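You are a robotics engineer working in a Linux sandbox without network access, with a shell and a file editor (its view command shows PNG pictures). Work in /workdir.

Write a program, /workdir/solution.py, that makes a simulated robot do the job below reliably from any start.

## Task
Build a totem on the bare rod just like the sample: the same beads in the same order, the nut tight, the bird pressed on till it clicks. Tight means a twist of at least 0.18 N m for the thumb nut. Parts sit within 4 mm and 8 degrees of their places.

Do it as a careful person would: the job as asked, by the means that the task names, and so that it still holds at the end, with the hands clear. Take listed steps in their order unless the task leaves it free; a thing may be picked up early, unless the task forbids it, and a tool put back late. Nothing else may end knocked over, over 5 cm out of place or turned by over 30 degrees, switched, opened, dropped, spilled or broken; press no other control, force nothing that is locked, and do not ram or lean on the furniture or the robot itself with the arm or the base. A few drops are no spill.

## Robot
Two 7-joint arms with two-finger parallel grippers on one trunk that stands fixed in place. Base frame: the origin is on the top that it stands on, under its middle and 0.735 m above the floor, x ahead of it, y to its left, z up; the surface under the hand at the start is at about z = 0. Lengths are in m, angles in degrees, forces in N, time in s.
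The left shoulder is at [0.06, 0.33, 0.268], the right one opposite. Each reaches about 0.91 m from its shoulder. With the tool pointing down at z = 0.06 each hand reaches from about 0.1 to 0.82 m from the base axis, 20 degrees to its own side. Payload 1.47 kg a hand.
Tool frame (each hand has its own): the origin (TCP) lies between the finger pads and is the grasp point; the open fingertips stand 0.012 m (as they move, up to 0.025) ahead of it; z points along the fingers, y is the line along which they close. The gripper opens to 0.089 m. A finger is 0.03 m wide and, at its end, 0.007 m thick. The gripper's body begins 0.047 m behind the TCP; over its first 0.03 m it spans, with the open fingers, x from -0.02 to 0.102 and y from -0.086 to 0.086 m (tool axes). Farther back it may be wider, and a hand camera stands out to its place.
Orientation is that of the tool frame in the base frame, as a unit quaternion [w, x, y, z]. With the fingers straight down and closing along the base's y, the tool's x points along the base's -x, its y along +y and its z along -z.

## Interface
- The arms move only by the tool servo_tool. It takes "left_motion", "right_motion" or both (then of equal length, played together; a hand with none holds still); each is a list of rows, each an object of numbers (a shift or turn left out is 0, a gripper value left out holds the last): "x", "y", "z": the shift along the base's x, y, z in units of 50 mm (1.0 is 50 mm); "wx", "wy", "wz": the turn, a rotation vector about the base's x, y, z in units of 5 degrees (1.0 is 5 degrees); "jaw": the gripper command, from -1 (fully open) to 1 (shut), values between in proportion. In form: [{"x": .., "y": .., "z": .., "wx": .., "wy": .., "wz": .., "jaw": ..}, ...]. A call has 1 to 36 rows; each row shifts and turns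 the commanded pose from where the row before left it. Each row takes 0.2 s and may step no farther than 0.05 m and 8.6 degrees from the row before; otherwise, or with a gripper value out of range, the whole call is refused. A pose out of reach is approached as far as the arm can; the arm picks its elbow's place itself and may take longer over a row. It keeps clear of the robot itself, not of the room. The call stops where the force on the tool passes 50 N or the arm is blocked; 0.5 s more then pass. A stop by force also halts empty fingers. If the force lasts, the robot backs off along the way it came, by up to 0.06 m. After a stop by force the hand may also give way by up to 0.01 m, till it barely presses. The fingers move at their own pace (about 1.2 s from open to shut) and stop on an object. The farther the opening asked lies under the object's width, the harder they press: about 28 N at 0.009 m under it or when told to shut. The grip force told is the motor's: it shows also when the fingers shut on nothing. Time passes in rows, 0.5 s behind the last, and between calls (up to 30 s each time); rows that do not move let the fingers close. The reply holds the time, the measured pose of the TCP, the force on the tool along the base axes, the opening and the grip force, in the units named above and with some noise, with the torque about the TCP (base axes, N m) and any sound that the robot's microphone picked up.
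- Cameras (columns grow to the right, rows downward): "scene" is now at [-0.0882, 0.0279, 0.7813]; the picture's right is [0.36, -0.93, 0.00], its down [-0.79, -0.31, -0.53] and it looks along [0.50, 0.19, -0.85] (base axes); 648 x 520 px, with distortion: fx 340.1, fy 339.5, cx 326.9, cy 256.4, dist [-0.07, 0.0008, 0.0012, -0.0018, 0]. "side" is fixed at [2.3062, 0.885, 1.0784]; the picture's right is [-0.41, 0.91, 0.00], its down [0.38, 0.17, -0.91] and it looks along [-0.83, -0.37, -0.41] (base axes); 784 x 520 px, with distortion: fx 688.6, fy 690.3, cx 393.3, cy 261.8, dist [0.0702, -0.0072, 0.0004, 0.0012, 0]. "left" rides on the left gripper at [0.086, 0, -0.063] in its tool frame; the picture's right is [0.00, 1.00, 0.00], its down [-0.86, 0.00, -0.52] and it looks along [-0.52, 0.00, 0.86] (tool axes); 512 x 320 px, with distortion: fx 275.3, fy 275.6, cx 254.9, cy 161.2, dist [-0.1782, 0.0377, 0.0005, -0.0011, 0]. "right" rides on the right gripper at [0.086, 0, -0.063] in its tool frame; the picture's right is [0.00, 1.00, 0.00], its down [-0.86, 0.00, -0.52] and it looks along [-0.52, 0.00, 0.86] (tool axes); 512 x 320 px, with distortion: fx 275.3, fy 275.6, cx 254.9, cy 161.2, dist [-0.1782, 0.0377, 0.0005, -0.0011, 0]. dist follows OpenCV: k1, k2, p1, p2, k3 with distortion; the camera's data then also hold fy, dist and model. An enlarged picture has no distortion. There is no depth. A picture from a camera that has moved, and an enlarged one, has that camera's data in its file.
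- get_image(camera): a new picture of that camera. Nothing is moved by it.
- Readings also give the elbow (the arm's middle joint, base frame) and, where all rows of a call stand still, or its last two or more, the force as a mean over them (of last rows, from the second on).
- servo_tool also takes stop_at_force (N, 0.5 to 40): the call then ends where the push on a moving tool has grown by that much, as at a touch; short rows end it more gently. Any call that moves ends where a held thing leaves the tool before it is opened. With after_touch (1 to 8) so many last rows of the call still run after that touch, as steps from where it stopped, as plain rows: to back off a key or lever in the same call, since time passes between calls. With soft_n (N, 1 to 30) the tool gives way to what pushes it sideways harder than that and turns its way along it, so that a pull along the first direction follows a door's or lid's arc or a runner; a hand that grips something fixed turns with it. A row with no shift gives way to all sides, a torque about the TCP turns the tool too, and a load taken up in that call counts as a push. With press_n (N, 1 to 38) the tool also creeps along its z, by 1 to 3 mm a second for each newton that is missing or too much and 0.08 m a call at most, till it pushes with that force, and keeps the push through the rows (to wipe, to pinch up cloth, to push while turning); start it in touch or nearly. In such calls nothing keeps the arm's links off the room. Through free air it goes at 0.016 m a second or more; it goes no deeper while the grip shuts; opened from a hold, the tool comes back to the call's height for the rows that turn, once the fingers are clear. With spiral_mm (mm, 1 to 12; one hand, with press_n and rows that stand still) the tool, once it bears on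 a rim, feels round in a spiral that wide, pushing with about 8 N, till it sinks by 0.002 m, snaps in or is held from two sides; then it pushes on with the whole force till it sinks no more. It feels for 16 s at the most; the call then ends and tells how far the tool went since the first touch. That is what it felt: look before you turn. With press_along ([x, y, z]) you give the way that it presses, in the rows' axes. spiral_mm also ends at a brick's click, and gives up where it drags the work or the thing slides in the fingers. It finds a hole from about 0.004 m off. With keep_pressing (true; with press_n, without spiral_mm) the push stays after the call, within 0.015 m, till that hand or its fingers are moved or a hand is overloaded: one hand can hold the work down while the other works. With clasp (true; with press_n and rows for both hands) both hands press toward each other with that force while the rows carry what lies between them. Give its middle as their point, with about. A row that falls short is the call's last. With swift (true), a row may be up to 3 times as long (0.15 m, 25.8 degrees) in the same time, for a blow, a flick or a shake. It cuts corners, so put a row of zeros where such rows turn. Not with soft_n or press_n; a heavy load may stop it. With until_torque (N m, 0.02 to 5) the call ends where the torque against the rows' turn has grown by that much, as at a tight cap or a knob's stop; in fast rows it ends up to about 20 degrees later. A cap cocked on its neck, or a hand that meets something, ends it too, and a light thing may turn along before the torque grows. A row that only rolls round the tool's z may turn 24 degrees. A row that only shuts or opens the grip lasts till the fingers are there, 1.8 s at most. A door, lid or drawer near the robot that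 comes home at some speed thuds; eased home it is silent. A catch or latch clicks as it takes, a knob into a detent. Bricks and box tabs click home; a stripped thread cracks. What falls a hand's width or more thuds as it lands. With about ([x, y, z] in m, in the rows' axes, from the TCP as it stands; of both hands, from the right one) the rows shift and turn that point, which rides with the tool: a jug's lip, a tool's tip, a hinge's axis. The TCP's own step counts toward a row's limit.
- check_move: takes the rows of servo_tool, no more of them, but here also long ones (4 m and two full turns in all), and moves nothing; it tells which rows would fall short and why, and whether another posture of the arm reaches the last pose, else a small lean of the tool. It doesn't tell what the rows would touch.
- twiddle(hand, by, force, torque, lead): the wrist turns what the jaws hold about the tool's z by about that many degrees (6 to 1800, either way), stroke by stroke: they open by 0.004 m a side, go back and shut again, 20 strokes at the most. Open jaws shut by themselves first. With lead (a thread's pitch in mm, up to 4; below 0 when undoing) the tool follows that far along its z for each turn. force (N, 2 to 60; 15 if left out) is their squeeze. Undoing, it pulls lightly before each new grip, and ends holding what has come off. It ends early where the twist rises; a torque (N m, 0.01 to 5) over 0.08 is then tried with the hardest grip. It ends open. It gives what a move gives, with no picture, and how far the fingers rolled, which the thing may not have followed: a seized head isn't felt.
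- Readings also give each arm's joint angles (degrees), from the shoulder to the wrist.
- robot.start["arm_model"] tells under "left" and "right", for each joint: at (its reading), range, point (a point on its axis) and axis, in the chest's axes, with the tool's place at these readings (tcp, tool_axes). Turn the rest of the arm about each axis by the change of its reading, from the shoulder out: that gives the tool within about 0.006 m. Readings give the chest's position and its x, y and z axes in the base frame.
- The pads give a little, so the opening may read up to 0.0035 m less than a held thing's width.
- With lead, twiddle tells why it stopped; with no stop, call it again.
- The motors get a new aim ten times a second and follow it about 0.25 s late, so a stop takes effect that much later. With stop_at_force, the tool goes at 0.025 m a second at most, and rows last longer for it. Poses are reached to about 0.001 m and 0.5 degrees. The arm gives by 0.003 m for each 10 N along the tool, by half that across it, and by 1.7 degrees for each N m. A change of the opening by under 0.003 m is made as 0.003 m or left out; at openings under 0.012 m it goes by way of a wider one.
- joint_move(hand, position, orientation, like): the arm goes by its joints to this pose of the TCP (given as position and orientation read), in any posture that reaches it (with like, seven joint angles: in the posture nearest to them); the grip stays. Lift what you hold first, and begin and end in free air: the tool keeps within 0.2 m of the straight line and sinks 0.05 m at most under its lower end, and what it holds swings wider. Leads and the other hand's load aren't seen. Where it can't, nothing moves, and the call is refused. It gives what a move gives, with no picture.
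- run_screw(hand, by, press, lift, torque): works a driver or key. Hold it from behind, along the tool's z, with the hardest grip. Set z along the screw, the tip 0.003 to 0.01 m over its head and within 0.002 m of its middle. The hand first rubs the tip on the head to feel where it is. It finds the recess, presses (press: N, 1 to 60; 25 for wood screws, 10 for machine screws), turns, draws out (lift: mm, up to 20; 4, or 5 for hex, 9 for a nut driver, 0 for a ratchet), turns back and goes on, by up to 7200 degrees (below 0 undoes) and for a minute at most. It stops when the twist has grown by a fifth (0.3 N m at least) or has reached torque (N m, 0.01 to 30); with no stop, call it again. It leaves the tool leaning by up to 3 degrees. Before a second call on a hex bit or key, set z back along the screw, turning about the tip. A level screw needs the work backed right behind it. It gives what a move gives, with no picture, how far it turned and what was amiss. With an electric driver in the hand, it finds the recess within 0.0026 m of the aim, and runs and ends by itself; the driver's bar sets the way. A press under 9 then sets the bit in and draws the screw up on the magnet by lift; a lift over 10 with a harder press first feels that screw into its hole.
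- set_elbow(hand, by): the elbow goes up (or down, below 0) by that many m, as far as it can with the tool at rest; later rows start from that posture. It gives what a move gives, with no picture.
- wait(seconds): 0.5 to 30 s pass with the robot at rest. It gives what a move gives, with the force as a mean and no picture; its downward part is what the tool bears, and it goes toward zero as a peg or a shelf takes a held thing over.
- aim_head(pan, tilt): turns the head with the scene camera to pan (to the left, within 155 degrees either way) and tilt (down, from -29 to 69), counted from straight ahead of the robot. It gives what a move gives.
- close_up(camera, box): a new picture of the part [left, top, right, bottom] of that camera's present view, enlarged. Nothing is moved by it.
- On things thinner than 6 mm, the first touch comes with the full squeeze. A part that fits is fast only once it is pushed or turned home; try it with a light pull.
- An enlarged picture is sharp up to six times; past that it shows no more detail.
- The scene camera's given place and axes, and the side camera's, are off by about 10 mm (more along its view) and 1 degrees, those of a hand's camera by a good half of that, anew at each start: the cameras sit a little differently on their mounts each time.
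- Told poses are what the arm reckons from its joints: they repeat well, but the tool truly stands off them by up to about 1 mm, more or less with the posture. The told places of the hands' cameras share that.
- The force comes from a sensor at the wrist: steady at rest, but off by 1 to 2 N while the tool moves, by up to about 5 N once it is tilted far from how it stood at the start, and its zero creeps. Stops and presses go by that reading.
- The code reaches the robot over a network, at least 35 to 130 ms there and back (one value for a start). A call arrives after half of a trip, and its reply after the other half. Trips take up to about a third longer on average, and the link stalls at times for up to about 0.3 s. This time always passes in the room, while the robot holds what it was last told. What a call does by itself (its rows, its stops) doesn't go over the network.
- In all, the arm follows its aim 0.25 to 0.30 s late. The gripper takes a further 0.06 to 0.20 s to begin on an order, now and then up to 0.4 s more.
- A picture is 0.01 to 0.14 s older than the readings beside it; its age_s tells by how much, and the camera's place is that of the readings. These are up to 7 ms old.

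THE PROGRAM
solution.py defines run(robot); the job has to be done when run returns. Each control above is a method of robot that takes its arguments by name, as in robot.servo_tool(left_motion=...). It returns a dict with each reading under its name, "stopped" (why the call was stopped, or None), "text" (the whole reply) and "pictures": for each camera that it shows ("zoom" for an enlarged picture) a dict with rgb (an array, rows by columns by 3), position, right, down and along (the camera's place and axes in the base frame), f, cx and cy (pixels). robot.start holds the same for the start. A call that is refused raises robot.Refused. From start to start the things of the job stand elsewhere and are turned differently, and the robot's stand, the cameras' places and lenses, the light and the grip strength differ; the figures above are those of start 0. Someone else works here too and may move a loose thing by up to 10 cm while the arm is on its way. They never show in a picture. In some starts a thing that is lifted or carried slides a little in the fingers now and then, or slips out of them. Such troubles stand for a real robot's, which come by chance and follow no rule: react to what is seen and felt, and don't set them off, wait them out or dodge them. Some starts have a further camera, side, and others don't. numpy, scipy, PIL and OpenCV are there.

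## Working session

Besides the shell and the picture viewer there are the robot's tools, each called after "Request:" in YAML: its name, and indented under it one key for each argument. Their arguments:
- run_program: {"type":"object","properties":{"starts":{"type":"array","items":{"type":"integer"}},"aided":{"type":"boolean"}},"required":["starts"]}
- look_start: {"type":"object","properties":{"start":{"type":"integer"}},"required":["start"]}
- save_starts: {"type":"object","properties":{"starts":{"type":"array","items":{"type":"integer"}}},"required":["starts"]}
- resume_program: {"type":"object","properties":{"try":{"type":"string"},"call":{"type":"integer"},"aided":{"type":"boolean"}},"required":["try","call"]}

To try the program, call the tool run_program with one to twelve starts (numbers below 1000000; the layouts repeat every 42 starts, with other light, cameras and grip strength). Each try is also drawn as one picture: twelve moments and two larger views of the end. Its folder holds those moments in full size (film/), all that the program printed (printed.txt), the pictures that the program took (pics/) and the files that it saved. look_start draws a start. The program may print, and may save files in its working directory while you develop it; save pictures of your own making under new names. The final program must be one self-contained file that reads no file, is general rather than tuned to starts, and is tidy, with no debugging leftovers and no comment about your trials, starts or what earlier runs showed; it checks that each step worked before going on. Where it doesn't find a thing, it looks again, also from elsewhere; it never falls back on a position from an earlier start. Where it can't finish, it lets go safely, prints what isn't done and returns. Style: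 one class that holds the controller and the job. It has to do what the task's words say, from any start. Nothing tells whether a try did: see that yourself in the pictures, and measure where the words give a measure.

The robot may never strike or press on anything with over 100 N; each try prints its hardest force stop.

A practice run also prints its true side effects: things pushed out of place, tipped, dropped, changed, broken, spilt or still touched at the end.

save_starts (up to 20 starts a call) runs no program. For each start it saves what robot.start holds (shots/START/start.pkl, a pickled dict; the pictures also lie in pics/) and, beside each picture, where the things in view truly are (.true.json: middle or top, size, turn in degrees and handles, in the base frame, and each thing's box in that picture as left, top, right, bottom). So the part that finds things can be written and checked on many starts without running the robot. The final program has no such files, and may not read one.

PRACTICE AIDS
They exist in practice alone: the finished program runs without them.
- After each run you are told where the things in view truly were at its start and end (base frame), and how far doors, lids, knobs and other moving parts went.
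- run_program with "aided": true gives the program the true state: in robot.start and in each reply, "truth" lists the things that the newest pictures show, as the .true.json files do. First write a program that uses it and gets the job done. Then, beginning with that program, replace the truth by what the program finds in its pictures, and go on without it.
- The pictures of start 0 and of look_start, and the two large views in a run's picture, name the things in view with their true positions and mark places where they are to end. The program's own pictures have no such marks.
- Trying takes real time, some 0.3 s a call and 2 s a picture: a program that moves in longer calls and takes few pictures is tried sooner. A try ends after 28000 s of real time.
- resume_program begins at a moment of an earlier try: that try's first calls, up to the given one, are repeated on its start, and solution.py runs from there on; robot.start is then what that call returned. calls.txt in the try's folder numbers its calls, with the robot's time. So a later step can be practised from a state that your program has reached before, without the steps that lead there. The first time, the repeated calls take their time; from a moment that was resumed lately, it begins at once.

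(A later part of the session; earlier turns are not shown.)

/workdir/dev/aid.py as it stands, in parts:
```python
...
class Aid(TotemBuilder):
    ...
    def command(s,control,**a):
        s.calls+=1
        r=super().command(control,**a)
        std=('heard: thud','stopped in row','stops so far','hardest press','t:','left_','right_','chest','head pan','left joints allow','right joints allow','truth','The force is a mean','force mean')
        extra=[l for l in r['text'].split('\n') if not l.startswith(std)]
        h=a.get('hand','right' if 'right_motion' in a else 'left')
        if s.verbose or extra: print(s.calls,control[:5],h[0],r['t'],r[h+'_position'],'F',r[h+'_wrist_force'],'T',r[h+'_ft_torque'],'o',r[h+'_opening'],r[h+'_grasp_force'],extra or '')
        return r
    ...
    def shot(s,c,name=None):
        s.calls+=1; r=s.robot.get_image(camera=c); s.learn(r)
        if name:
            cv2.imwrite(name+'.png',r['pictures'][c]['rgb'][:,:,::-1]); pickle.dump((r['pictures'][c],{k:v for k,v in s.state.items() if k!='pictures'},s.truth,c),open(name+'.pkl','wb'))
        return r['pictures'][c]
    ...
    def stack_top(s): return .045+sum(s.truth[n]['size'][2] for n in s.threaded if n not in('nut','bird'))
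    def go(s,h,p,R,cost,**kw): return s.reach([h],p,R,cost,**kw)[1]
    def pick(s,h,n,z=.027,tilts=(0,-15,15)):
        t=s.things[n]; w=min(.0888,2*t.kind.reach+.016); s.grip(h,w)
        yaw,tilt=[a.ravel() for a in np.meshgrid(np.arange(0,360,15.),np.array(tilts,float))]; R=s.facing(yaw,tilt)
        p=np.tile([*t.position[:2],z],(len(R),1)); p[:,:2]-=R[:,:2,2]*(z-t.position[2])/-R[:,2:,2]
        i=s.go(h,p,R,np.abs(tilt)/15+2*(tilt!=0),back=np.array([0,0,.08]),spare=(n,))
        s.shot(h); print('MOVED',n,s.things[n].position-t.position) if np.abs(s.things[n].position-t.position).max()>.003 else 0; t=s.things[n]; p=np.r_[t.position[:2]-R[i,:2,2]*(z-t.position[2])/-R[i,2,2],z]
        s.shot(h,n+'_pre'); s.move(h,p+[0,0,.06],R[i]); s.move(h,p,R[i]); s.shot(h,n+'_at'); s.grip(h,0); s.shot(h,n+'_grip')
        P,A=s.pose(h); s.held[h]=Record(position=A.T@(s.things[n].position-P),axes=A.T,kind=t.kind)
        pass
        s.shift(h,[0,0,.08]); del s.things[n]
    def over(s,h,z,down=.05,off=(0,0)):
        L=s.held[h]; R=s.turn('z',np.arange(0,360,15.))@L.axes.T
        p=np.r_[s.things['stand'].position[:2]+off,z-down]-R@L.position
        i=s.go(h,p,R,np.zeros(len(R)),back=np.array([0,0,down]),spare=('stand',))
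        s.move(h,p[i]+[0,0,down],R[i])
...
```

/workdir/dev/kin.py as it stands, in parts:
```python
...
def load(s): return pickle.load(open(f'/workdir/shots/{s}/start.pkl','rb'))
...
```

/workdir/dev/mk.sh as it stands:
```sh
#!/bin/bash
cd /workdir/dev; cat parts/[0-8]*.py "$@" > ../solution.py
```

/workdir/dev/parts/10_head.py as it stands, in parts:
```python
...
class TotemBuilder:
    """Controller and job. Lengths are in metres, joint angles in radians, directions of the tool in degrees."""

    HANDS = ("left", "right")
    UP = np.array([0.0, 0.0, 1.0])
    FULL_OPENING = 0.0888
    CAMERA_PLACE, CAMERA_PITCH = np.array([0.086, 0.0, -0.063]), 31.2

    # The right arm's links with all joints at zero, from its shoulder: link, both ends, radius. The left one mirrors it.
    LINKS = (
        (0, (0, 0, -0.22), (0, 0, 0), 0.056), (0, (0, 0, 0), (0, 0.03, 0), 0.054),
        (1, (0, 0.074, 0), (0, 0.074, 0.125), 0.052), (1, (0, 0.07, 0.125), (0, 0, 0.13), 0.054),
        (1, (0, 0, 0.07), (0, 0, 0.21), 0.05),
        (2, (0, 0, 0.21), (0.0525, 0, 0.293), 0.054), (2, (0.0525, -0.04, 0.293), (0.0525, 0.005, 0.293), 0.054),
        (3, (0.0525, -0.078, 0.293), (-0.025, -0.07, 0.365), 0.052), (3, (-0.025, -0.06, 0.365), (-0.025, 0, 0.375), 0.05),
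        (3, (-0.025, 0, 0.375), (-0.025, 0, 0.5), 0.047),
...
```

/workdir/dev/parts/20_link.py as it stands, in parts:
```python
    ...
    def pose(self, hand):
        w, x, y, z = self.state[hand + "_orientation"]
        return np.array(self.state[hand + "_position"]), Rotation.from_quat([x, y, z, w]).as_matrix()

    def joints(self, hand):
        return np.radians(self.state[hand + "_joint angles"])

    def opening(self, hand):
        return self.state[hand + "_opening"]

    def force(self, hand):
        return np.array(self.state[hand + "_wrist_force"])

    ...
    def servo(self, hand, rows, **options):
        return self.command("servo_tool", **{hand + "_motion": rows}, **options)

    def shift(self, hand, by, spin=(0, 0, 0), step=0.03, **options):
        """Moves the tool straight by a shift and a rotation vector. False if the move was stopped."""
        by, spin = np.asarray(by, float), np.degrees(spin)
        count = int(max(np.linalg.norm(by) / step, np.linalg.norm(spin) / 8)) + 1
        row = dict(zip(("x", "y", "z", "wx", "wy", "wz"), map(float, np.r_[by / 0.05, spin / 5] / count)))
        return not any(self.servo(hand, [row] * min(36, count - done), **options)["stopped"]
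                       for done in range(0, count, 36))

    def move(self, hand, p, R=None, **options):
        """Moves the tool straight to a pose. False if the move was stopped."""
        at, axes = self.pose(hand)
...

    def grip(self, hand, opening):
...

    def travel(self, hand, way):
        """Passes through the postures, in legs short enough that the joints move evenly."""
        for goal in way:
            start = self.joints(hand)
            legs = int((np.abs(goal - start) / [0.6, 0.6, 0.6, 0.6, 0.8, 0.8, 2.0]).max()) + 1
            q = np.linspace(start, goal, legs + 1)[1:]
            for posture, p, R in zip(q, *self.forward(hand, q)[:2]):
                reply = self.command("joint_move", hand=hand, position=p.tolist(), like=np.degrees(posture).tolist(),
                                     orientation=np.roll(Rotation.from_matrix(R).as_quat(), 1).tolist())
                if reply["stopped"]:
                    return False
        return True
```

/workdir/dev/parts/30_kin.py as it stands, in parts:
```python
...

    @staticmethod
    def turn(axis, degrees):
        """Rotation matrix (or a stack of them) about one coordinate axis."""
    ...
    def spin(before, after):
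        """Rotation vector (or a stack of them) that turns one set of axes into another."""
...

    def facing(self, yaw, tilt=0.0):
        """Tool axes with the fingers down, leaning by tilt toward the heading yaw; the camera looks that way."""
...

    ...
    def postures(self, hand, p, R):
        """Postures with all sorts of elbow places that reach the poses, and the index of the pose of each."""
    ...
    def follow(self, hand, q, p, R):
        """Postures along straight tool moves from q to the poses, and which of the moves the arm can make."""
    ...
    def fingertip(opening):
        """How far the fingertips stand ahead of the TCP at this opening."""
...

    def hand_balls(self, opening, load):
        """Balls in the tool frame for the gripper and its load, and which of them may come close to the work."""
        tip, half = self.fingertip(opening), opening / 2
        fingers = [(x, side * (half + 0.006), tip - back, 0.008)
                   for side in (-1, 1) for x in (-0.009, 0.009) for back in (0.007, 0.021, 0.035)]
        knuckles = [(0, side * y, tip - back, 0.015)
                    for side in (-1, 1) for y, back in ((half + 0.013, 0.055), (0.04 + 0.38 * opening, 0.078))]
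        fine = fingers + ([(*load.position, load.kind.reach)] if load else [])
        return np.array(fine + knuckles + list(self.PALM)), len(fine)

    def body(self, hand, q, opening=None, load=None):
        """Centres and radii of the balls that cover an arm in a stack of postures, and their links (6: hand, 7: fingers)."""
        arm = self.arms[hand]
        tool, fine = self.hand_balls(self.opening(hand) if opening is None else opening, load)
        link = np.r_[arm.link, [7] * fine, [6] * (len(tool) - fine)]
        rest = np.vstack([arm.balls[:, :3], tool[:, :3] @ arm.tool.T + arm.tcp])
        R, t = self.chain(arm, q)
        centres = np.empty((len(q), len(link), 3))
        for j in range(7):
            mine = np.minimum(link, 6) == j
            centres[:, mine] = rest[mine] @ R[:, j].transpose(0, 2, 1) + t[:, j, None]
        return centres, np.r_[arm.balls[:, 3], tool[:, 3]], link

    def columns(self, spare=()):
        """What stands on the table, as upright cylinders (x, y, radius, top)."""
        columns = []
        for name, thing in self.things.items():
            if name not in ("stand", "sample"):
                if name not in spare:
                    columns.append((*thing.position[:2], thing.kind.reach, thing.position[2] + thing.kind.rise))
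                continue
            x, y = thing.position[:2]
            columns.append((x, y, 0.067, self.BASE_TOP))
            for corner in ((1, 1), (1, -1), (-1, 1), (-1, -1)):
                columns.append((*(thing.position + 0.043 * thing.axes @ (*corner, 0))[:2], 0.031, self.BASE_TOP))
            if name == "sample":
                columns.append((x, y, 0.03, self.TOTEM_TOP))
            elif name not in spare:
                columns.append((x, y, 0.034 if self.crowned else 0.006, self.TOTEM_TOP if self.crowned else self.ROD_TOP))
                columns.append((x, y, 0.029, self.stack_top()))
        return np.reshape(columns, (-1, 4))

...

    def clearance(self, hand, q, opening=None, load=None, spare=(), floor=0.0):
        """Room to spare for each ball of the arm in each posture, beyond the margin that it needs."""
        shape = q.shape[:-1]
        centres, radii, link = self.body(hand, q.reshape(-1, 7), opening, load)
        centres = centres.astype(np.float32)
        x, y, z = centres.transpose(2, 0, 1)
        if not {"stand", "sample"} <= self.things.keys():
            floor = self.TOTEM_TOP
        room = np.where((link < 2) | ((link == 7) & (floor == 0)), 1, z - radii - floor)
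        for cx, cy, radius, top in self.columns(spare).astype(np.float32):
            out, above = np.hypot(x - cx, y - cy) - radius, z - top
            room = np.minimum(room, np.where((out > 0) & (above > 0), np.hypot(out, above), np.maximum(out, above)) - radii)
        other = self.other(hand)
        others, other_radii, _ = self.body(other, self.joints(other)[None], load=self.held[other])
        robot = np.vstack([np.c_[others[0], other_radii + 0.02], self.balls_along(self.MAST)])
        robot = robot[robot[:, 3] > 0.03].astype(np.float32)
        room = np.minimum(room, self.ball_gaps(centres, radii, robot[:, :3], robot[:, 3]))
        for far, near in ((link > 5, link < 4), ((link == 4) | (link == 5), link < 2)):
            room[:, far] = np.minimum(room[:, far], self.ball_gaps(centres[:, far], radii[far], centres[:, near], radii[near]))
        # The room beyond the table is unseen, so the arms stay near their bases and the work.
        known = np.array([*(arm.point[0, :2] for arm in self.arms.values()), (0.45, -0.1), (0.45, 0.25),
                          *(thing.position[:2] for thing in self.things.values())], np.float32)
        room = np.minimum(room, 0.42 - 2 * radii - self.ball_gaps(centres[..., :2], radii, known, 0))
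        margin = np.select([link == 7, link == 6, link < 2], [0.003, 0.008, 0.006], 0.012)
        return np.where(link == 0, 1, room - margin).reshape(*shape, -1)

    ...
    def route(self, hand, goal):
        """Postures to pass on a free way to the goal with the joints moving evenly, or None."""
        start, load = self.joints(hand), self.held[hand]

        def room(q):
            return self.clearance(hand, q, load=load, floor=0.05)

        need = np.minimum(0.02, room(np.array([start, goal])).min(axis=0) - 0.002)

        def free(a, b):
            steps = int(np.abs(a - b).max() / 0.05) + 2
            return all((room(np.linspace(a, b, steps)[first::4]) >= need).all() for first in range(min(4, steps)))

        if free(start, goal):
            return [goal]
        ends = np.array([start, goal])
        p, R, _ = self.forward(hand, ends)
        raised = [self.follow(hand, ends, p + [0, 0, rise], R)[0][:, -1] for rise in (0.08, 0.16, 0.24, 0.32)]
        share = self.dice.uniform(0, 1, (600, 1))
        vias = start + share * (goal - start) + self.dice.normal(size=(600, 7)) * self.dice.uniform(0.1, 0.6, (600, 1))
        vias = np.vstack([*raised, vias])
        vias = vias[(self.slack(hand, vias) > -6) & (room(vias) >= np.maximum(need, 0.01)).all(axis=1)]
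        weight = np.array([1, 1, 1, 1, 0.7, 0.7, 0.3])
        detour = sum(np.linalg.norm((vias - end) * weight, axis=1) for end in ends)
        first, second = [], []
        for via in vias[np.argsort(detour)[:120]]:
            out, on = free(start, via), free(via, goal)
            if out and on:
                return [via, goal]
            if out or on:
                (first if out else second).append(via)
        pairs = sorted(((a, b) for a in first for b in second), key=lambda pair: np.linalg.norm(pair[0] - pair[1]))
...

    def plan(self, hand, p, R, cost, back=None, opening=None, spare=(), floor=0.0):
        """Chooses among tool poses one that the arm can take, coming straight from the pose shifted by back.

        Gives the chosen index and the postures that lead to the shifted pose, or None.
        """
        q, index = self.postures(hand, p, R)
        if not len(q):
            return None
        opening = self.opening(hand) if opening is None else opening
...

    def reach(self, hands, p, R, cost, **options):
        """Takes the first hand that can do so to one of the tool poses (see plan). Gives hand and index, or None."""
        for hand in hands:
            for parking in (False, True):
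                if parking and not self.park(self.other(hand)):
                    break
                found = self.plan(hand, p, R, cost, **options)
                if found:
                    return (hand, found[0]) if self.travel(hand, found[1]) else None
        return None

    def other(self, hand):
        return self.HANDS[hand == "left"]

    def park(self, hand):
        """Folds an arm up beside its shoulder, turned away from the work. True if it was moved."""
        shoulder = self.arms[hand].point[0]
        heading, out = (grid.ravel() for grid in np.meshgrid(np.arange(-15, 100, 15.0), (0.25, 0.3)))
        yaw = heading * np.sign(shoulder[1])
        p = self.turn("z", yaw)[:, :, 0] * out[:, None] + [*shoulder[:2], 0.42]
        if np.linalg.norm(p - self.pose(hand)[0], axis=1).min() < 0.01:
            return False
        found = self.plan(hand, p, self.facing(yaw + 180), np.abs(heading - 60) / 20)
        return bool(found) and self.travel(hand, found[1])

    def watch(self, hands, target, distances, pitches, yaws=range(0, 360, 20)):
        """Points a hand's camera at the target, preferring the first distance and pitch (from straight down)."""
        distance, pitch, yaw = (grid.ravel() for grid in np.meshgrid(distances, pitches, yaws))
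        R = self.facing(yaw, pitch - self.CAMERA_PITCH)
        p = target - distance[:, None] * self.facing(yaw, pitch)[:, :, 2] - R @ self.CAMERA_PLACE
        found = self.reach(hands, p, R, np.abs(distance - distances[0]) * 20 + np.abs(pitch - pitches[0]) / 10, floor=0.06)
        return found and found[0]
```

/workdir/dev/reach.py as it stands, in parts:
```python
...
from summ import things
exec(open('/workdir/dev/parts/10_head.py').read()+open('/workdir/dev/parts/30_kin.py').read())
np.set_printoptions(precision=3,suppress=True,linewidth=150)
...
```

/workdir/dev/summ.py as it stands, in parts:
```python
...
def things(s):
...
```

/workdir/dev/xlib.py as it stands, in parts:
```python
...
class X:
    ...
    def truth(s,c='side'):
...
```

View /tmp/m.png

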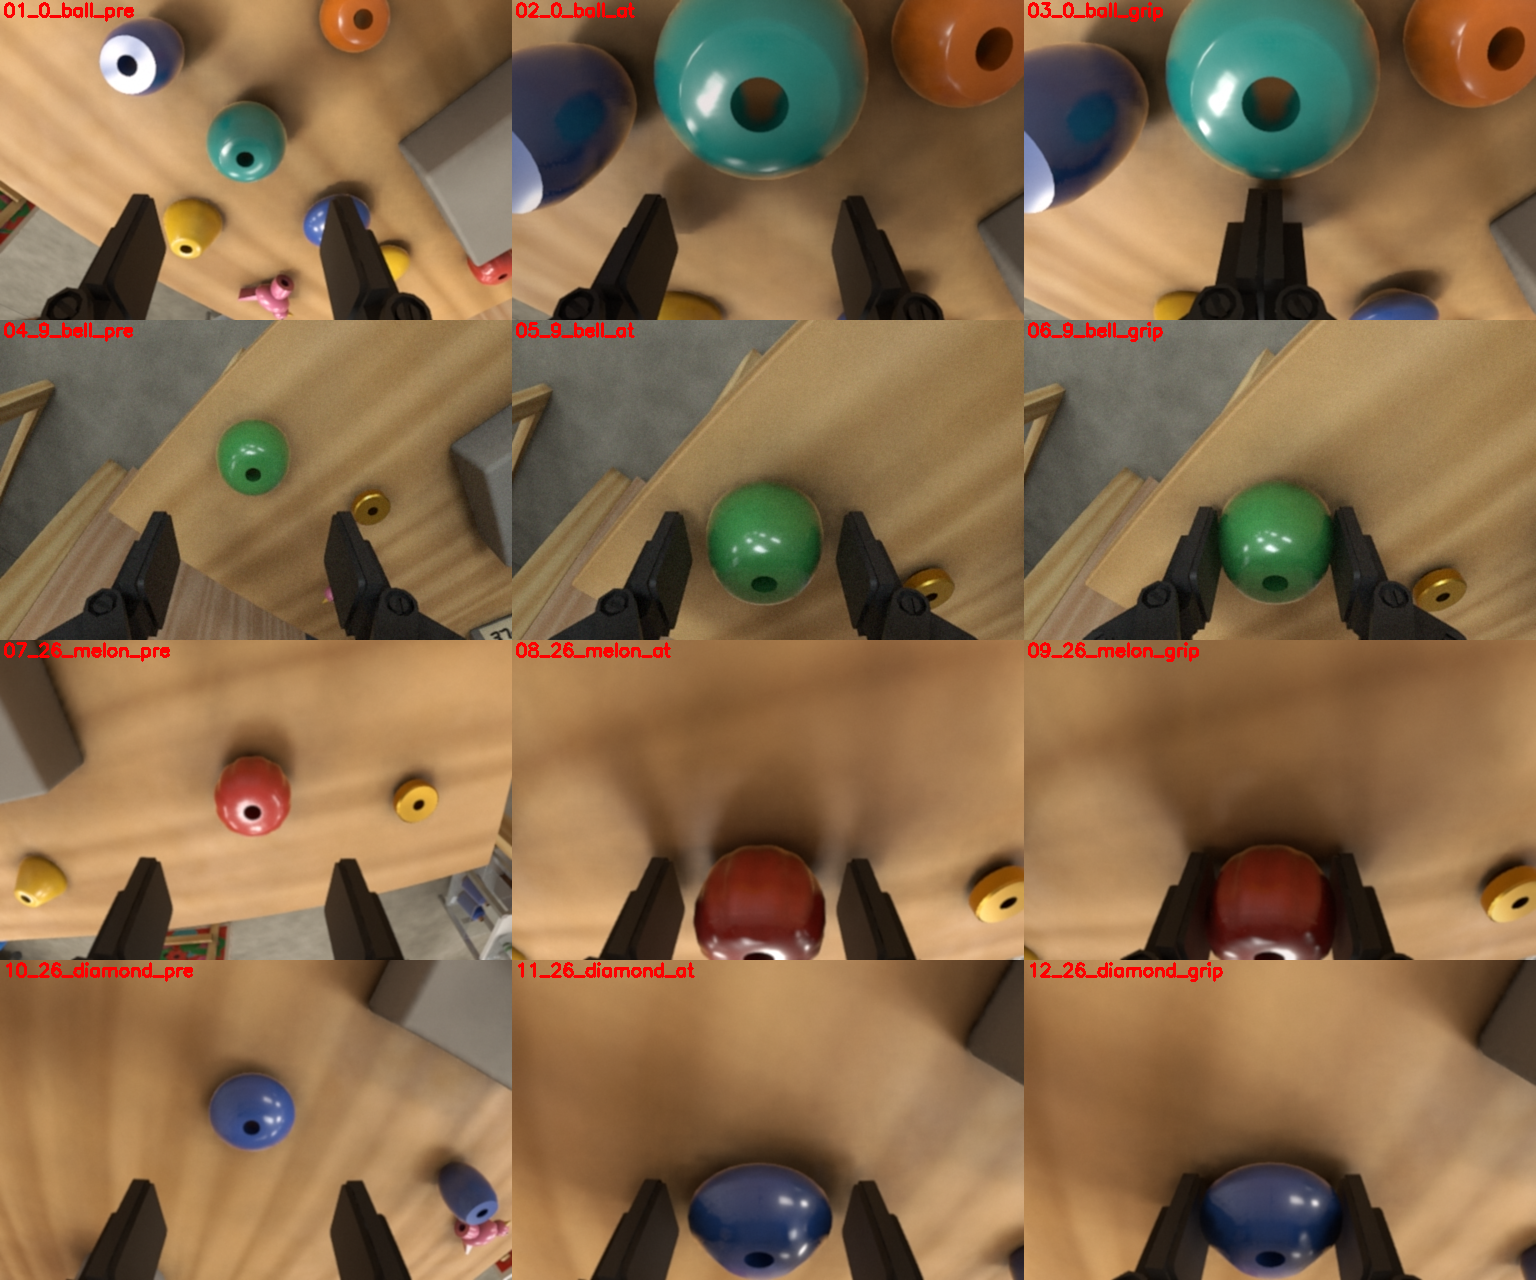

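```bash
cd /workdir/dev; python3 - <<'E'
s=open('parts/30_kin.py').read()
a=s.index("    def plan(self"); b=s.index("    def reach(self")
s=s[:a]+'''    def options(self, hand, poses, cost, **setting):
        """Ways for the arm to take the tool straight through the poses, a list of (positions, axes) with one row a choice.

        Gives the index of the choice and the first posture of each, the best first.
        """
        q, index = self.postures(hand, *poses[-1])
        room, slack = np.full(len(q), np.inf), np.full(len(q), np.inf)
        path, able = q[:, None], True
        for p, R in [(None, None), *poses[-2::-1]]:
            if not len(q):
                break
            if p is not None:
                path, able = self.follow(hand, q, p[index], R[index])
            room = np.minimum(room, self.clearance(hand, path[:, ::-2], **setting).min(axis=(1, 2)))
            slack, q = np.minimum(slack, self.slack(hand, path).min(axis=1)), path[:, -1]
            effort = np.linalg.norm((q - self.joints(hand)) * self.JOINT_EFFORT, axis=1)
            price = cost[index] + 0.4 * effort + 80 * np.maximum(0.02 - room, 0) + 0.06 * np.maximum(12 - slack, 0)
            keep = np.array([i for i in np.argsort(price) if (able & (room > 0) & (slack > 0))[i]][:300], int)
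            q, index, room, slack = q[keep], index[keep], room[keep], slack[keep]
        return list(zip(index, q))

    def go(self, hand, poses, cost, **setting):
        """Takes a hand to the start of the best way through the poses (see options). Gives the choice, or None."""
        for index, q in self.options(hand, poses, cost, **setting)[:6]:
            way = self.route(hand, q)
            if way:
                return index if self.travel(hand, way) else None
        return None

'''+s[s.index("    def other(self"):]
s=s.replace('''        found = self.plan(hand, p, self.facing(yaw + 180), np.abs(heading - 60) / 20)
        return bool(found) and self.travel(hand, found[1])
''','''        return self.go(hand, [(p, self.facing(yaw + 180))], np.abs(heading - 60) / 20) is not None
''')
s=s.replace("def watch(self, hands, target","def watch(self, hand, target")
s=s.replace('''        found = self.reach(hands, p, R, np.abs(distance - distances[0]) * 20 + np.abs(pitch - pitches[0]) / 10, floor=0.06)
        return found and found[0]
''','''        cost = np.abs(distance - distances[0]) * 20 + np.abs(pitch - pitches[0]) / 10
        return self.go(hand, [(p, R)], cost, floor=0.06) is not None
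''')
s=s.replace('''        weight = np.array([1, 1, 1, 1, 0.7, 0.7, 0.3])
''','').replace("(vias - end) * weight","(vias - end) * self.JOINT_EFFORT")
s=s.replace("""        start, load = self.joints(hand), self.held[hand]

        def room(q):
            return self.clearance(hand, q, load=load, floor=0.05)
""","""        start = self.joints(hand)

        def room(q):
            return self.clearance(hand, q, load=self.held[hand], floor=0.05)
""")
a=s.index("    def hand_balls"); b=s.index("    def body(")
s=s[:a]+'''    def hand_balls(self, opening, load):
        """Balls in the tool frame for the gripper and its load, and how many of them, the first, may close on a thing."""
        tip, half = self.fingertip(opening), opening / 2
        fine = [(x, side * (half + 0.004), tip - back, 0.007)
                for side in (-1, 1) for x in (-0.01, 0.01) for back in (0.006, 0.02, 0.034)]
        fine += [(0, side * y, tip - back, 0.015)
                 for side in (-1, 1) for y, back in ((half + 0.013, 0.055), (0.04 + 0.38 * opening, 0.078))]
        if load:
            fine.append((*load.position, load.kind.reach))
        return np.array(fine + list(self.PALM)), len(fine)

'''+s[b:]
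a=s.index("    def columns("); b=s.index("    @staticmethod\n    def ball_gaps")
s=s[:a]+'''    def columns(self):
        """What stands on the table, as upright cylinders (name, x, y, radius, top)."""
        for name, thing in self.things.items():
            x, y, z = thing.position
            if name not in ("stand", "sample"):
                yield name, x, y, thing.kind.reach, 2 * z
                continue
            yield "base", x, y, 0.067, self.BASE_TOP
            for corner in ((1, 1), (1, -1), (-1, 1), (-1, -1)):
                yield "base", *(thing.position + 0.043 * thing.axes @ (*corner, 0))[:2], 0.031, self.BASE_TOP
            if name == "sample" or self.crowned:
                yield name, x, y, 0.03, self.TOTEM_TOP
            else:
                yield name, x, y, 0.006, self.ROD_TOP
                yield name, x, y, 0.028, self.stack_top()

'''+s[b:]
s=s.replace('spare=(), floor=0.0):\n        """Room to spare for each ball of the arm in each posture, beyond the margin that it needs."""','work=None, floor=0.0):\n        """Room to spare for each ball of the arm in each posture, beyond its margin. The fingers may touch the work."""')
s=s.replace('''        for cx, cy, radius, top in self.columns(spare).astype(np.float32):
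            out, above = np.hypot(x - cx, y - cy) - radius, z - top
            room = np.minimum(room, np.where((out > 0) & (above > 0), np.hypot(out, above), np.maximum(out, above)) - radii)
''','''        for name, cx, cy, radius, top in self.columns():
            out, above = np.hypot(x - cx, y - cy) - radius, z - top
            gap = np.where((out > 0) & (above > 0), np.hypot(out, above), np.maximum(out, above)) - radii
            room = np.minimum(room, gap + ((link == 7) & (name == work or (name, work) == ("base", "stand"))))
''')
s=s.replace("        centres = centres.astype(np.float32)\n","")
s=s.replace("robot = robot[robot[:, 3] > 0.03].astype(np.float32)","robot = robot[robot[:, 3] > 0.03]").replace("self.things.values())], np.float32)","self.things.values())])")
s=s.replace("keep = np.array([i for i in np.argsort(price) if (able & (room > 0) & (slack > 0))[i]][:300], int)","keep = np.argsort(price)\n            keep = keep[(able & (room > 0) & (slack > 0))[keep]][:300]")
open('parts/30_kin.py','w').write(s)
s=open('parts/10_head.py').read()
s=s.replace("    FULL_OPENING = 0.0888\n","    FULL_OPENING = 0.0888\n    JOINT_EFFORT = np.array([1, 1, 1, 1, 0.7, 0.7, 0.3])\n")
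open('parts/10_head.py','w').write(s)
s=open('aid.py').read()
a=s.index("    def go(s,h"); s=s[:a]+'''    def pick(s,h,n,z=.027,tilts=(0,-15,15)):
        t=s.things[n]; w=min(.0888,2*t.kind.reach+.016); s.grip(h,w)
        yaw,tilt=[a.ravel() for a in np.meshgrid(np.arange(0,360,15.),np.array(tilts,float))]; R=s.facing(yaw,tilt)
        p=np.tile([*t.position[:2],z],(len(R),1)); p[:,:2]-=R[:,:2,2]*(z-t.position[2])/-R[:,2:,2]
        i=s.go(h,[(p+[0,0,.08],R),(p,R)],np.abs(tilt)/15+2*(tilt!=0),work=n)
        for k in range(3):
            s.shot(h); t=s.things[n]; p=np.r_[t.position[:2]-R[i,:2,2]*(z-t.position[2])/-R[i,2,2],z]
            s.move(h,p+[0,0,.06],R[i]); s.move(h,p,R[i]); s.shot(h)
            if np.abs(s.things[n].position-t.position).max()<.003: break
            s.shift(h,[0,0,.06])
        s.grip(h,0)
        P,A=s.pose(h); s.held[h]=Record(position=A.T@(s.things[n].position-P),axes=A.T,kind=t.kind)
        s.shift(h,[0,0,.08]); del s.things[n]
'''
open('aid.py','w').write(s)
E
cat > e.py <<'E'
import time
def run(robot):
    s=Aid(robot); h='left'
    p,R=s.pose('right'); s.move('right',np.r_[p[:2],.41]); s.park('right')
    for n in 'ball saucer melon drum diamond bell berry'.split():
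        s.pick(h,n); L=s.held[h]; H=L.kind.height; S=s.things['stand'].position; t0=time.time()
        now=np.degrees(np.arctan2(-L.axes[0,2],-L.axes[2,2]))
        yaw,lean,fall=[a.ravel() for a in np.meshgrid(np.arange(0,360,15.),[now,45,55,-75,-85],[0,.03,.06])]
        R0,R1=s.facing(yaw,yaw*0+now),s.facing(yaw,lean); seat=s.stack_top()+H/2
        def at(z,R): return S+np.multiply.outer(z+yaw*0,s.UP)-R@L.position,R
        through=max(.288-H/2-.004,seat)
        poses=[at(.323+H/2,R0),at(through,R0),at(through,R1),at(np.minimum(seat+fall,through),R1)]
        poses.append((poses[-1][0]-.05*R1[:,:,2],R1))
        i=s.go(h,poses,fall*60+np.abs(lean-now)/60,work='stand',load=L,opening=s.opening(h)+.014)
        print(n,'now %.0f'%now,'lean',lean[i],'fall',fall[i],'yaw',yaw[i],'%.1fs'%(time.time()-t0))
        s.move(h,poses[0][0][i],R0[i]); s.shot(h); P,A=s.pose(h); d=np.array(s.truth[n]['centre'])-P-A@L.position
        s.shift(h,[*-d[:2],-.03]); ok=s.shift(h,[0,0,through-.293-H/2],stop_at_force=3)
        if not ok: s.servo(h,[{}]*2,press_n=4,spiral_mm=3,press_along=[0,0,-1])
        f0=s.force(h); P,A=s.pose(h)
        s.shift(h,[0,0,0],s.spin(A,R1[i]),about=(A@L.position).tolist()); s.shot(h,n+'_piv'); t=s.truth[n]; P,A=s.pose(h)
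        print('  pivoted F',s.force(h)-f0,s.state['left_ft_torque'],'tilt',t['tilt'],'slip',(np.array(t['centre'])-P-A@L.position)*1000,s.truth['stand']['centre'],'o',s.opening(h))
        ok=s.shift(h,[0,0,poses[3][0][i][2]-P[2]-.004],stop_at_force=4); s.shot(h,n+'_set'); t=s.truth[n]
        print('  lowered',ok,s.force(h)-f0,'above seat %.1f'%((t['centre'][2]-seat)*1000),t['tilt'])
        s.grip(h,s.opening(h)+.014); s.held[h]=None; s.threaded.append(n); s.shift(h,-.05*A[:,2]); s.shot(h,n+'_on')
E
sed -i "s/std=('heard: thud','stopped in row',/std=('stopped in row',/" aid.py; ./mk.sh aid.py e.py
```

```text
(no output)
```

Request:
run_program:
  starts: [3,31]
  aided: true

```text
start 3: the program ran to its end; ended at 212 s after 169 calls; force stops 0; side effects: none; picture: runs/024_start3/film.png
truly, at the start (base frame, m): totem stand middle [0.499, 0.217, 0.144], turned -162.0 degrees; ball bead middle [0.414, -0.083, 0.02], turned 111.0 degrees; saucer bead middle [0.437, 0.051, 0.009], turned 170.0 degrees; melon bead middle [0.559, 0.071, 0.018], turned -85.0 degrees; drum bead middle [0.334, 0.071, 0.015], turned 87.0 degrees; diamond bead middle [0.242, -0.004, 0.015], turned 57.0 degrees; bell bead middle [0.7, 0.195, 0.017], turned -143.0 degrees; berry bead middle [0.602, 0.286, 0.014], turned 48.0 degrees; thumb nut middle [0.319, 0.224, 0.007], turned 173.0 degrees; bird finial middle [0.547, -0.064, 0.012], turned -109.0 degrees; sample totem middle [0.344, 0.451, 0.163], turned 58.0 degrees; cone bead middle [0.495, -0.014, 0.016], turned 45.0 degrees; barrel bead middle [0.361, -0.021, 0.023], turned 45.0 degrees
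truly, at the end (base frame, m): totem stand middle [0.501, 0.225, 0.144], turned -157.0 degrees; ball bead middle [0.501, 0.225, 0.065], turned -33.0 degrees; saucer bead middle [0.501, 0.225, 0.094], turned 172.0 degrees; melon bead middle [0.502, 0.225, 0.121], turned -79.0 degrees; drum bead middle [0.501, 0.224, 0.154], turned 114.0 degrees; diamond bead middle [0.501, 0.225, 0.184], turned 61.0 degrees; bell bead middle [0.5, 0.224, 0.216], turned -145.0 degrees; berry bead middle [0.501, 0.225, 0.247], turned 94.0 degrees; thumb nut middle [0.319, 0.224, 0.007], turned 173.0 degrees; bird finial middle [0.547, -0.064, 0.012], turned -109.0 degrees; sample totem middle [0.344, 0.451, 0.163], turned 58.0 degrees; cone bead middle [0.495, -0.014, 0.016], turned 45.0 degrees; barrel bead middle [0.361, -0.021, 0.023], turned 45.0 degrees
ball now 0 lean 55.0 fall 0.0 yaw 30.0 18.1s
  pivoted F [ 3.8 -1.8 -1.3] [-0.01, 0.11, 0.08] tilt 4 slip [-0.1642 -0.4884 -1.0942] [0.499, 0.217, 0.144] o 0.0477
  lowered False [-0.1  0.4  1.6] above seat 2.0 3
saucer now -0 lean 55.0 fall 0.0 yaw 90.0 13.1s
  pivoted F [-1.3 -0.4  2.1] [0.02, 0.03, 0.08] tilt 9 slip [ 0.8476 -0.1004  0.1948] [0.499, 0.217, 0.144] o 0.056
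  lowered False [-0.1  0.   0.6] above seat 181.0 9
50 servo l 71.1 [0.4989, 0.2025, 0.2854] F [0.5, -0.4, -0.2] T [0.08, 0.05, 0.07] o 0.0696 0.1 ['heard: thud']
melon now -0 lean 55.0 fall 0.0 yaw 120.0 11.2s
  pivoted F [2.8 1.9 2.3] [0.05, 0.0, 0.04] tilt 4 slip [ 0.1992 -0.0566 -0.5286] [0.499, 0.217, 0.144] o 0.0464
  lowered False [ 0.3 -0.4  0.9] above seat 1.0 2
drum now -0 lean 55.0 fall 0.0 yaw 120.0 10.0s
  pivoted F [ 6.6 -3.7 -3.6] [-0.19, -0.11, 0.03] tilt 6 slip [-2.3993  3.3132  2.2529] [0.499, 0.218, 0.144] o 0.04
  lowered False [ 5.3 -0.4 -1.4] above seat 116.0 5
97 servo l 128.9 [0.5054, 0.2054, 0.2746] F [0.7, -0.4, 0.0] T [0.04, 0.05, 0.07] o 0.0544 0.0 ['heard: thud']
diamond now 0 lean 55.0 fall 0.0 yaw 60.0 13.6s
  pivoted F [ 1.8 -2.4 -0.9] [-0.03, 0.04, 0.07] tilt 5 slip [-0.3473  0.6258 -0.8691] [0.499, 0.218, 0.144] o 0.0515
  lowered False [ 1.  -1.2  1.1] above seat 1.0 3
bell now -0 lean 55.0 fall 0.0 yaw 120.0 12.1s
  pivoted F [ 7.1 -3.6 -1.8] [-0.09, 0.09, 0.03] tilt 4 slip [-4.603   6.1858  2.9165] [0.499, 0.224, 0.145] o 0.0512
  lowered False [ 6.  -1.9 -3.1] above seat 53.0 4
berry now -0 lean 45.0 fall 0.0 yaw 210.0 12.3s
  pivoted F [ 0.6 -2.3  0. ] [0.01, 0.05, 0.02] tilt 6 slip [-0.3117  1.0814 -0.5833] [0.501, 0.225, 0.144] o 0.0355
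  lowered False [ 0.5 -0.8  0.7] above seat 0.5 5

start 31: the program ran to its end; ended at 230 s after 172 calls; force stops 0; side effects: none; picture: runs/024_start31/film.png
truly, at the start (base frame, m): totem stand middle [0.468, 0.266, 0.144], turned 37.0 degrees; ball bead middle [0.426, -0.125, 0.02], turned -167.0 degrees; saucer bead middle [0.599, 0.397, 0.009], turned -150.0 degrees; melon bead middle [0.683, 0.186, 0.018], turned 176.0 degrees; drum bead middle [0.344, 0.08, 0.015], turned -34.0 degrees; diamond bead middle [0.295, 0.309, 0.015], turned 169.0 degrees; bell bead middle [0.81, 0.272, 0.017], turned -41.0 degrees; berry bead middle [0.683, 0.32, 0.014], turned -106.0 degrees; thumb nut middle [0.299, -0.03, 0.007], turned -83.0 degrees; bird finial middle [0.63, 0.045, 0.012], turned 116.0 degrees; sample totem middle [0.345, 0.452, 0.163], turned 53.0 degrees; barrel bead middle [0.396, 0.014, 0.023], turned 45.0 degrees; cone bead middle [0.53, 0.021, 0.016], turned 45.0 degrees
truly, at the end (base frame, m): totem stand middle [0.467, 0.266, 0.144], turned 37.0 degrees; ball bead middle [0.468, 0.266, 0.065], turned 171.0 degrees; saucer bead middle [0.466, 0.267, 0.094], turned -120.0 degrees; melon bead middle [0.468, 0.267, 0.121], turned 177.0 degrees; drum bead middle [0.468, 0.266, 0.154], turned 46.0 degrees; diamond bead middle [0.467, 0.266, 0.184], turned 33.0 degrees; bell bead middle [0.467, 0.267, 0.216], turned 63.0 degrees; berry bead middle [0.468, 0.266, 0.247], turned -137.0 degrees; thumb nut middle [0.299, -0.03, 0.007], turned -83.0 degrees; bird finial middle [0.63, 0.045, 0.012], turned 116.0 degrees; sample totem middle [0.345, 0.452, 0.163], turned 53.0 degrees; barrel bead middle [0.396, 0.014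, 0.023], turned 45.0 degrees; cone bead middle [0.53, 0.021, 0.016], turned 45.0 degrees
ball now -0 lean 55.0 fall 0.0 yaw 225.0 13.2s
22 servo l 45.8 [0.4667, 0.2656, 0.2417] F [2.5, 0.8, -0.1] T [0.0, 0.02, 0.0] o 0.0473 27.4 ['the left tool went since the first touch: [-0.0019, 0.0002, 0.0]']
  pivoted F [ 0.  -0.4 -0.7] [-0.38, -0.08, 0.0] tilt 4 slip [ 0.0807  0.4064 -0.2269] [0.467, 0.266, 0.144] o 0.0473
  lowered False [-0.7  0.  -9.8] above seat 169.0 3
27 servo l 50.4 [0.4709, 0.2693, 0.2394] F [0.1, 0.3, -2.1] T [-0.2, 0.21, 0.02] o 0.0616 0.0 ['heard: thud']
saucer now -0 lean 55.0 fall 0.0 yaw 210.0 12.6s
  pivoted F [-2.  -1.8 -2.5] [-0.1, 0.2, -0.08] tilt 9 slip [-0.7909  1.3521  1.0688] [0.467, 0.266, 0.144] o 0.0551
  lowered False [ 1.  -0.4 -4.1] above seat 181.0 9
49 servo l 75.8 [0.4805, 0.2733, 0.2855] F [0.1, -0.2, -1.9] T [-0.09, 0.22, -0.02] o 0.0692 0.1 ['heard: thud']
melon now -0 lean 55.0 fall 0.0 yaw 195.0 15.8s
  pivoted F [-1.6  1.9 -1.2] [-0.05, 0.21, -0.04] tilt 4 slip [0.1856 0.9388 0.3135] [0.467, 0.266, 0.144] o 0.0463
  lowered False [ 0.   0.7 -1.2] above seat 109.0 4
72 servo l 105.3 [0.4753, 0.2673, 0.2348] F [0.3, -0.1, -1.6] T [-0.03, 0.22, -0.02] o 0.0601 0.0 ['heard: thud']
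drum now -0 lean 55.0 fall 0.0 yaw 240.0 14.0s
  pivoted F [ 2.3  5.2 -5.1] [0.01, -0.01, 0.05] tilt 5 slip [-3.0093 -2.4145  2.3015] [0.467, 0.266, 0.144] o 0.04
  lowered False [ 0.6  1.7 -3.3] above seat 116.0 5
97 servo l 135.1 [0.4737, 0.2772, 0.276] F [0.0, 0.8, -2.3] T [-0.3, 0.15, 0.06] o 0.0543 0.0 ['heard: thud']
diamond now 15 lean 55.0 fall 0.0 yaw 60.0 14.1s
  pivoted F [-0.1 -0.5 -0.1] [-0.24, 0.0, -0.01] tilt 5 slip [-0.2334 -0.0848 -0.6072] [0.467, 0.266, 0.144] o 0.0515
  lowered False [-0.1  0.1  0.2] above seat 1.0 3
bell now -15 lean -75.0 fall 0.0 yaw 300.0 13.1s
  pivoted F [ 3.7 -5.5 -1.3] [-0.01, -0.09, 0.02] tilt 3 slip [-4.1463  8.7481  1.8295] [0.465, 0.269, 0.145] o 0.0512
  lowered False [ 5.3 -5.2 -2.2] above seat 1.0 2
berry now 0 lean 45.0 fall 0.0 yaw 270.0 11.4s
  pivoted F [-1.7  4.7 -1.8] [-0.14, -0.01, 0.04] tilt 6 slip [-0.5225 -0.4483 -0.3854] [0.467, 0.266, 0.144] o 0.0356
  lowered False [-1.   1.4 -1. ] above seat 21.5 3
```

```bash
cd /workdir/dev; python3 - <<'E'
s=open('parts/30_kin.py').read()
a=s.index("    def options(self"); b=s.index("    def other(self")
s=s[:a]+'''    def options(self, hand, poses, cost, **setting):
        """Ways to take the tool straight through the poses, a list of (positions, axes) with a row for each choice.

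        Yields the index of a choice and the posture that it starts from, the better ones first.
        """
        for level in np.unique(cost // 2):
            choices = np.flatnonzero(cost // 2 == level)
            q, index = self.postures(hand, poses[-1][0][choices], poses[-1][1][choices])
            index, path, able = choices[index], q[:, None], True
            room, slack = np.full((2, len(q)), np.inf)
            for pose in [None, *poses[-2::-1]]:
                if not len(q):
                    break
                if pose:
                    path, able = self.follow(hand, q, pose[0][index], pose[1][index])
                room = np.minimum(room, self.clearance(hand, path[:, ::-2], **setting).min(axis=(1, 2)))
                slack, q = np.minimum(slack, self.slack(hand, path).min(axis=1)), path[:, -1]
                effort = np.linalg.norm((q - self.joints(hand)) * self.JOINT_EFFORT, axis=1)
                price = cost[index] + 0.4 * effort + 80 * np.maximum(0.02 - room, 0) + 0.06 * np.maximum(12 - slack, 0)
                keep = np.argsort(price)
                keep = keep[(able & (room > 0) & (slack > 0))[keep]][:120]
                q, index, room, slack = q[keep], index[keep], room[keep], slack[keep]
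            yield from zip(index[:5], q)

    def go(self, hand, poses, cost, **setting):
        """Takes a hand to the start of the best way through the poses (see options). Gives the choice, or None."""
        for index, q in self.options(hand, poses, cost, **setting):
            way = self.route(hand, q)
            if way:
                return index if self.travel(hand, way) else None
        return None

'''+s[b:]
open('parts/30_kin.py','w').write(s)
E
cat > e.py <<'E'
import time
def run(robot):
    s=Aid(robot); h='left'
    p,R=s.pose('right'); s.move('right',np.r_[p[:2],.41]); s.park('right')
    for n in 'ball saucer melon drum diamond bell berry'.split():
        s.pick(h,n); L=s.held[h]; H=L.kind.height; S=s.things['stand'].position; t0=time.time()
        now=np.degrees(np.arctan2(-L.axes[0,2],-L.axes[2,2])); seat=s.stack_top()+H/2
        low=max(.288-.043-L.position[2],seat); piv=low-seat>.08
        yaw,lean,fall=[a.ravel() for a in np.meshgrid(np.arange(0,360,20.),[50,-75] if piv else [now],[0,.03,.06] if piv else [low-seat])]
        R0,R1=s.facing(yaw,yaw*0+now),s.facing(yaw,lean)
        def at(z,R): return S+np.multiply.outer(z+yaw*0,s.UP)-R@L.position,R
        through=max(.288-H/2-.004,seat)
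        poses=[at(.323+H/2,R0),at(through,R0),at(through,R1),at(np.minimum(seat+fall+.012*(not piv),through),R1)]
        poses.append((poses[-1][0]-.05*R1[:,:,2],R1))
        i=s.go(h,poses,fall*70+np.abs(lean-now)/60,work='stand',load=L,opening=s.opening(h)+.014)
        print(n,'now %.0f'%now,'lean',lean[i],'fall %.3f'%fall[i],'yaw',yaw[i],'%.1fs'%(time.time()-t0))
        s.move(h,poses[0][0][i],R0[i]); s.shot(h); P,A=s.pose(h); d=np.array(s.truth[n]['centre'])-P-A@L.position
        s.shift(h,[*-d[:2],-.03]); ok=s.shift(h,[0,0,through-.293-H/2],stop_at_force=3)
        if not ok: s.servo(h,[{}]*2,press_n=4,spiral_mm=3,press_along=[0,0,-1])
        f0=s.force(h); P,A=s.pose(h)
        if piv:
            w=s.spin(A,R1[i]); back=w/np.linalg.norm(w)*.0026/H
            s.shift(h,[0,0,0],w+back,about=(A@L.position).tolist()); P,A=s.pose(h); s.shift(h,[0,0,0],-back,about=(A@L.position).tolist()); s.shot(h,n+'_piv'); t=s.truth[n]; P,A=s.pose(h)
            print('  pivoted F',s.force(h)-f0,'tilt',t['tilt'],'slip',(np.array(t['centre'])-P-A@L.position)*1000,s.truth['stand']['centre'])
        for k in range(3):
            P,A=s.pose(h); d=seat+fall[i]-(P+A@L.position)[2]
            if d>-.004: break
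            ok=s.shift(h,[0,0,d-.002*(fall[i]==0)],stop_at_force=5); s.shot(h,n+'_set'); t=s.truth[n]
            print('  lowered',ok,s.force(h)-f0,'above seat %.1f'%((t['centre'][2]-seat)*1000),t['tilt'])
        s.grip(h,s.opening(h)+.014); s.held[h]=None; s.threaded.append(n); s.shift(h,-.05*A[:,2]); s.shot(h,n+'_on')
E
./mk.sh aid.py e.py
```

```text
(no output)
```

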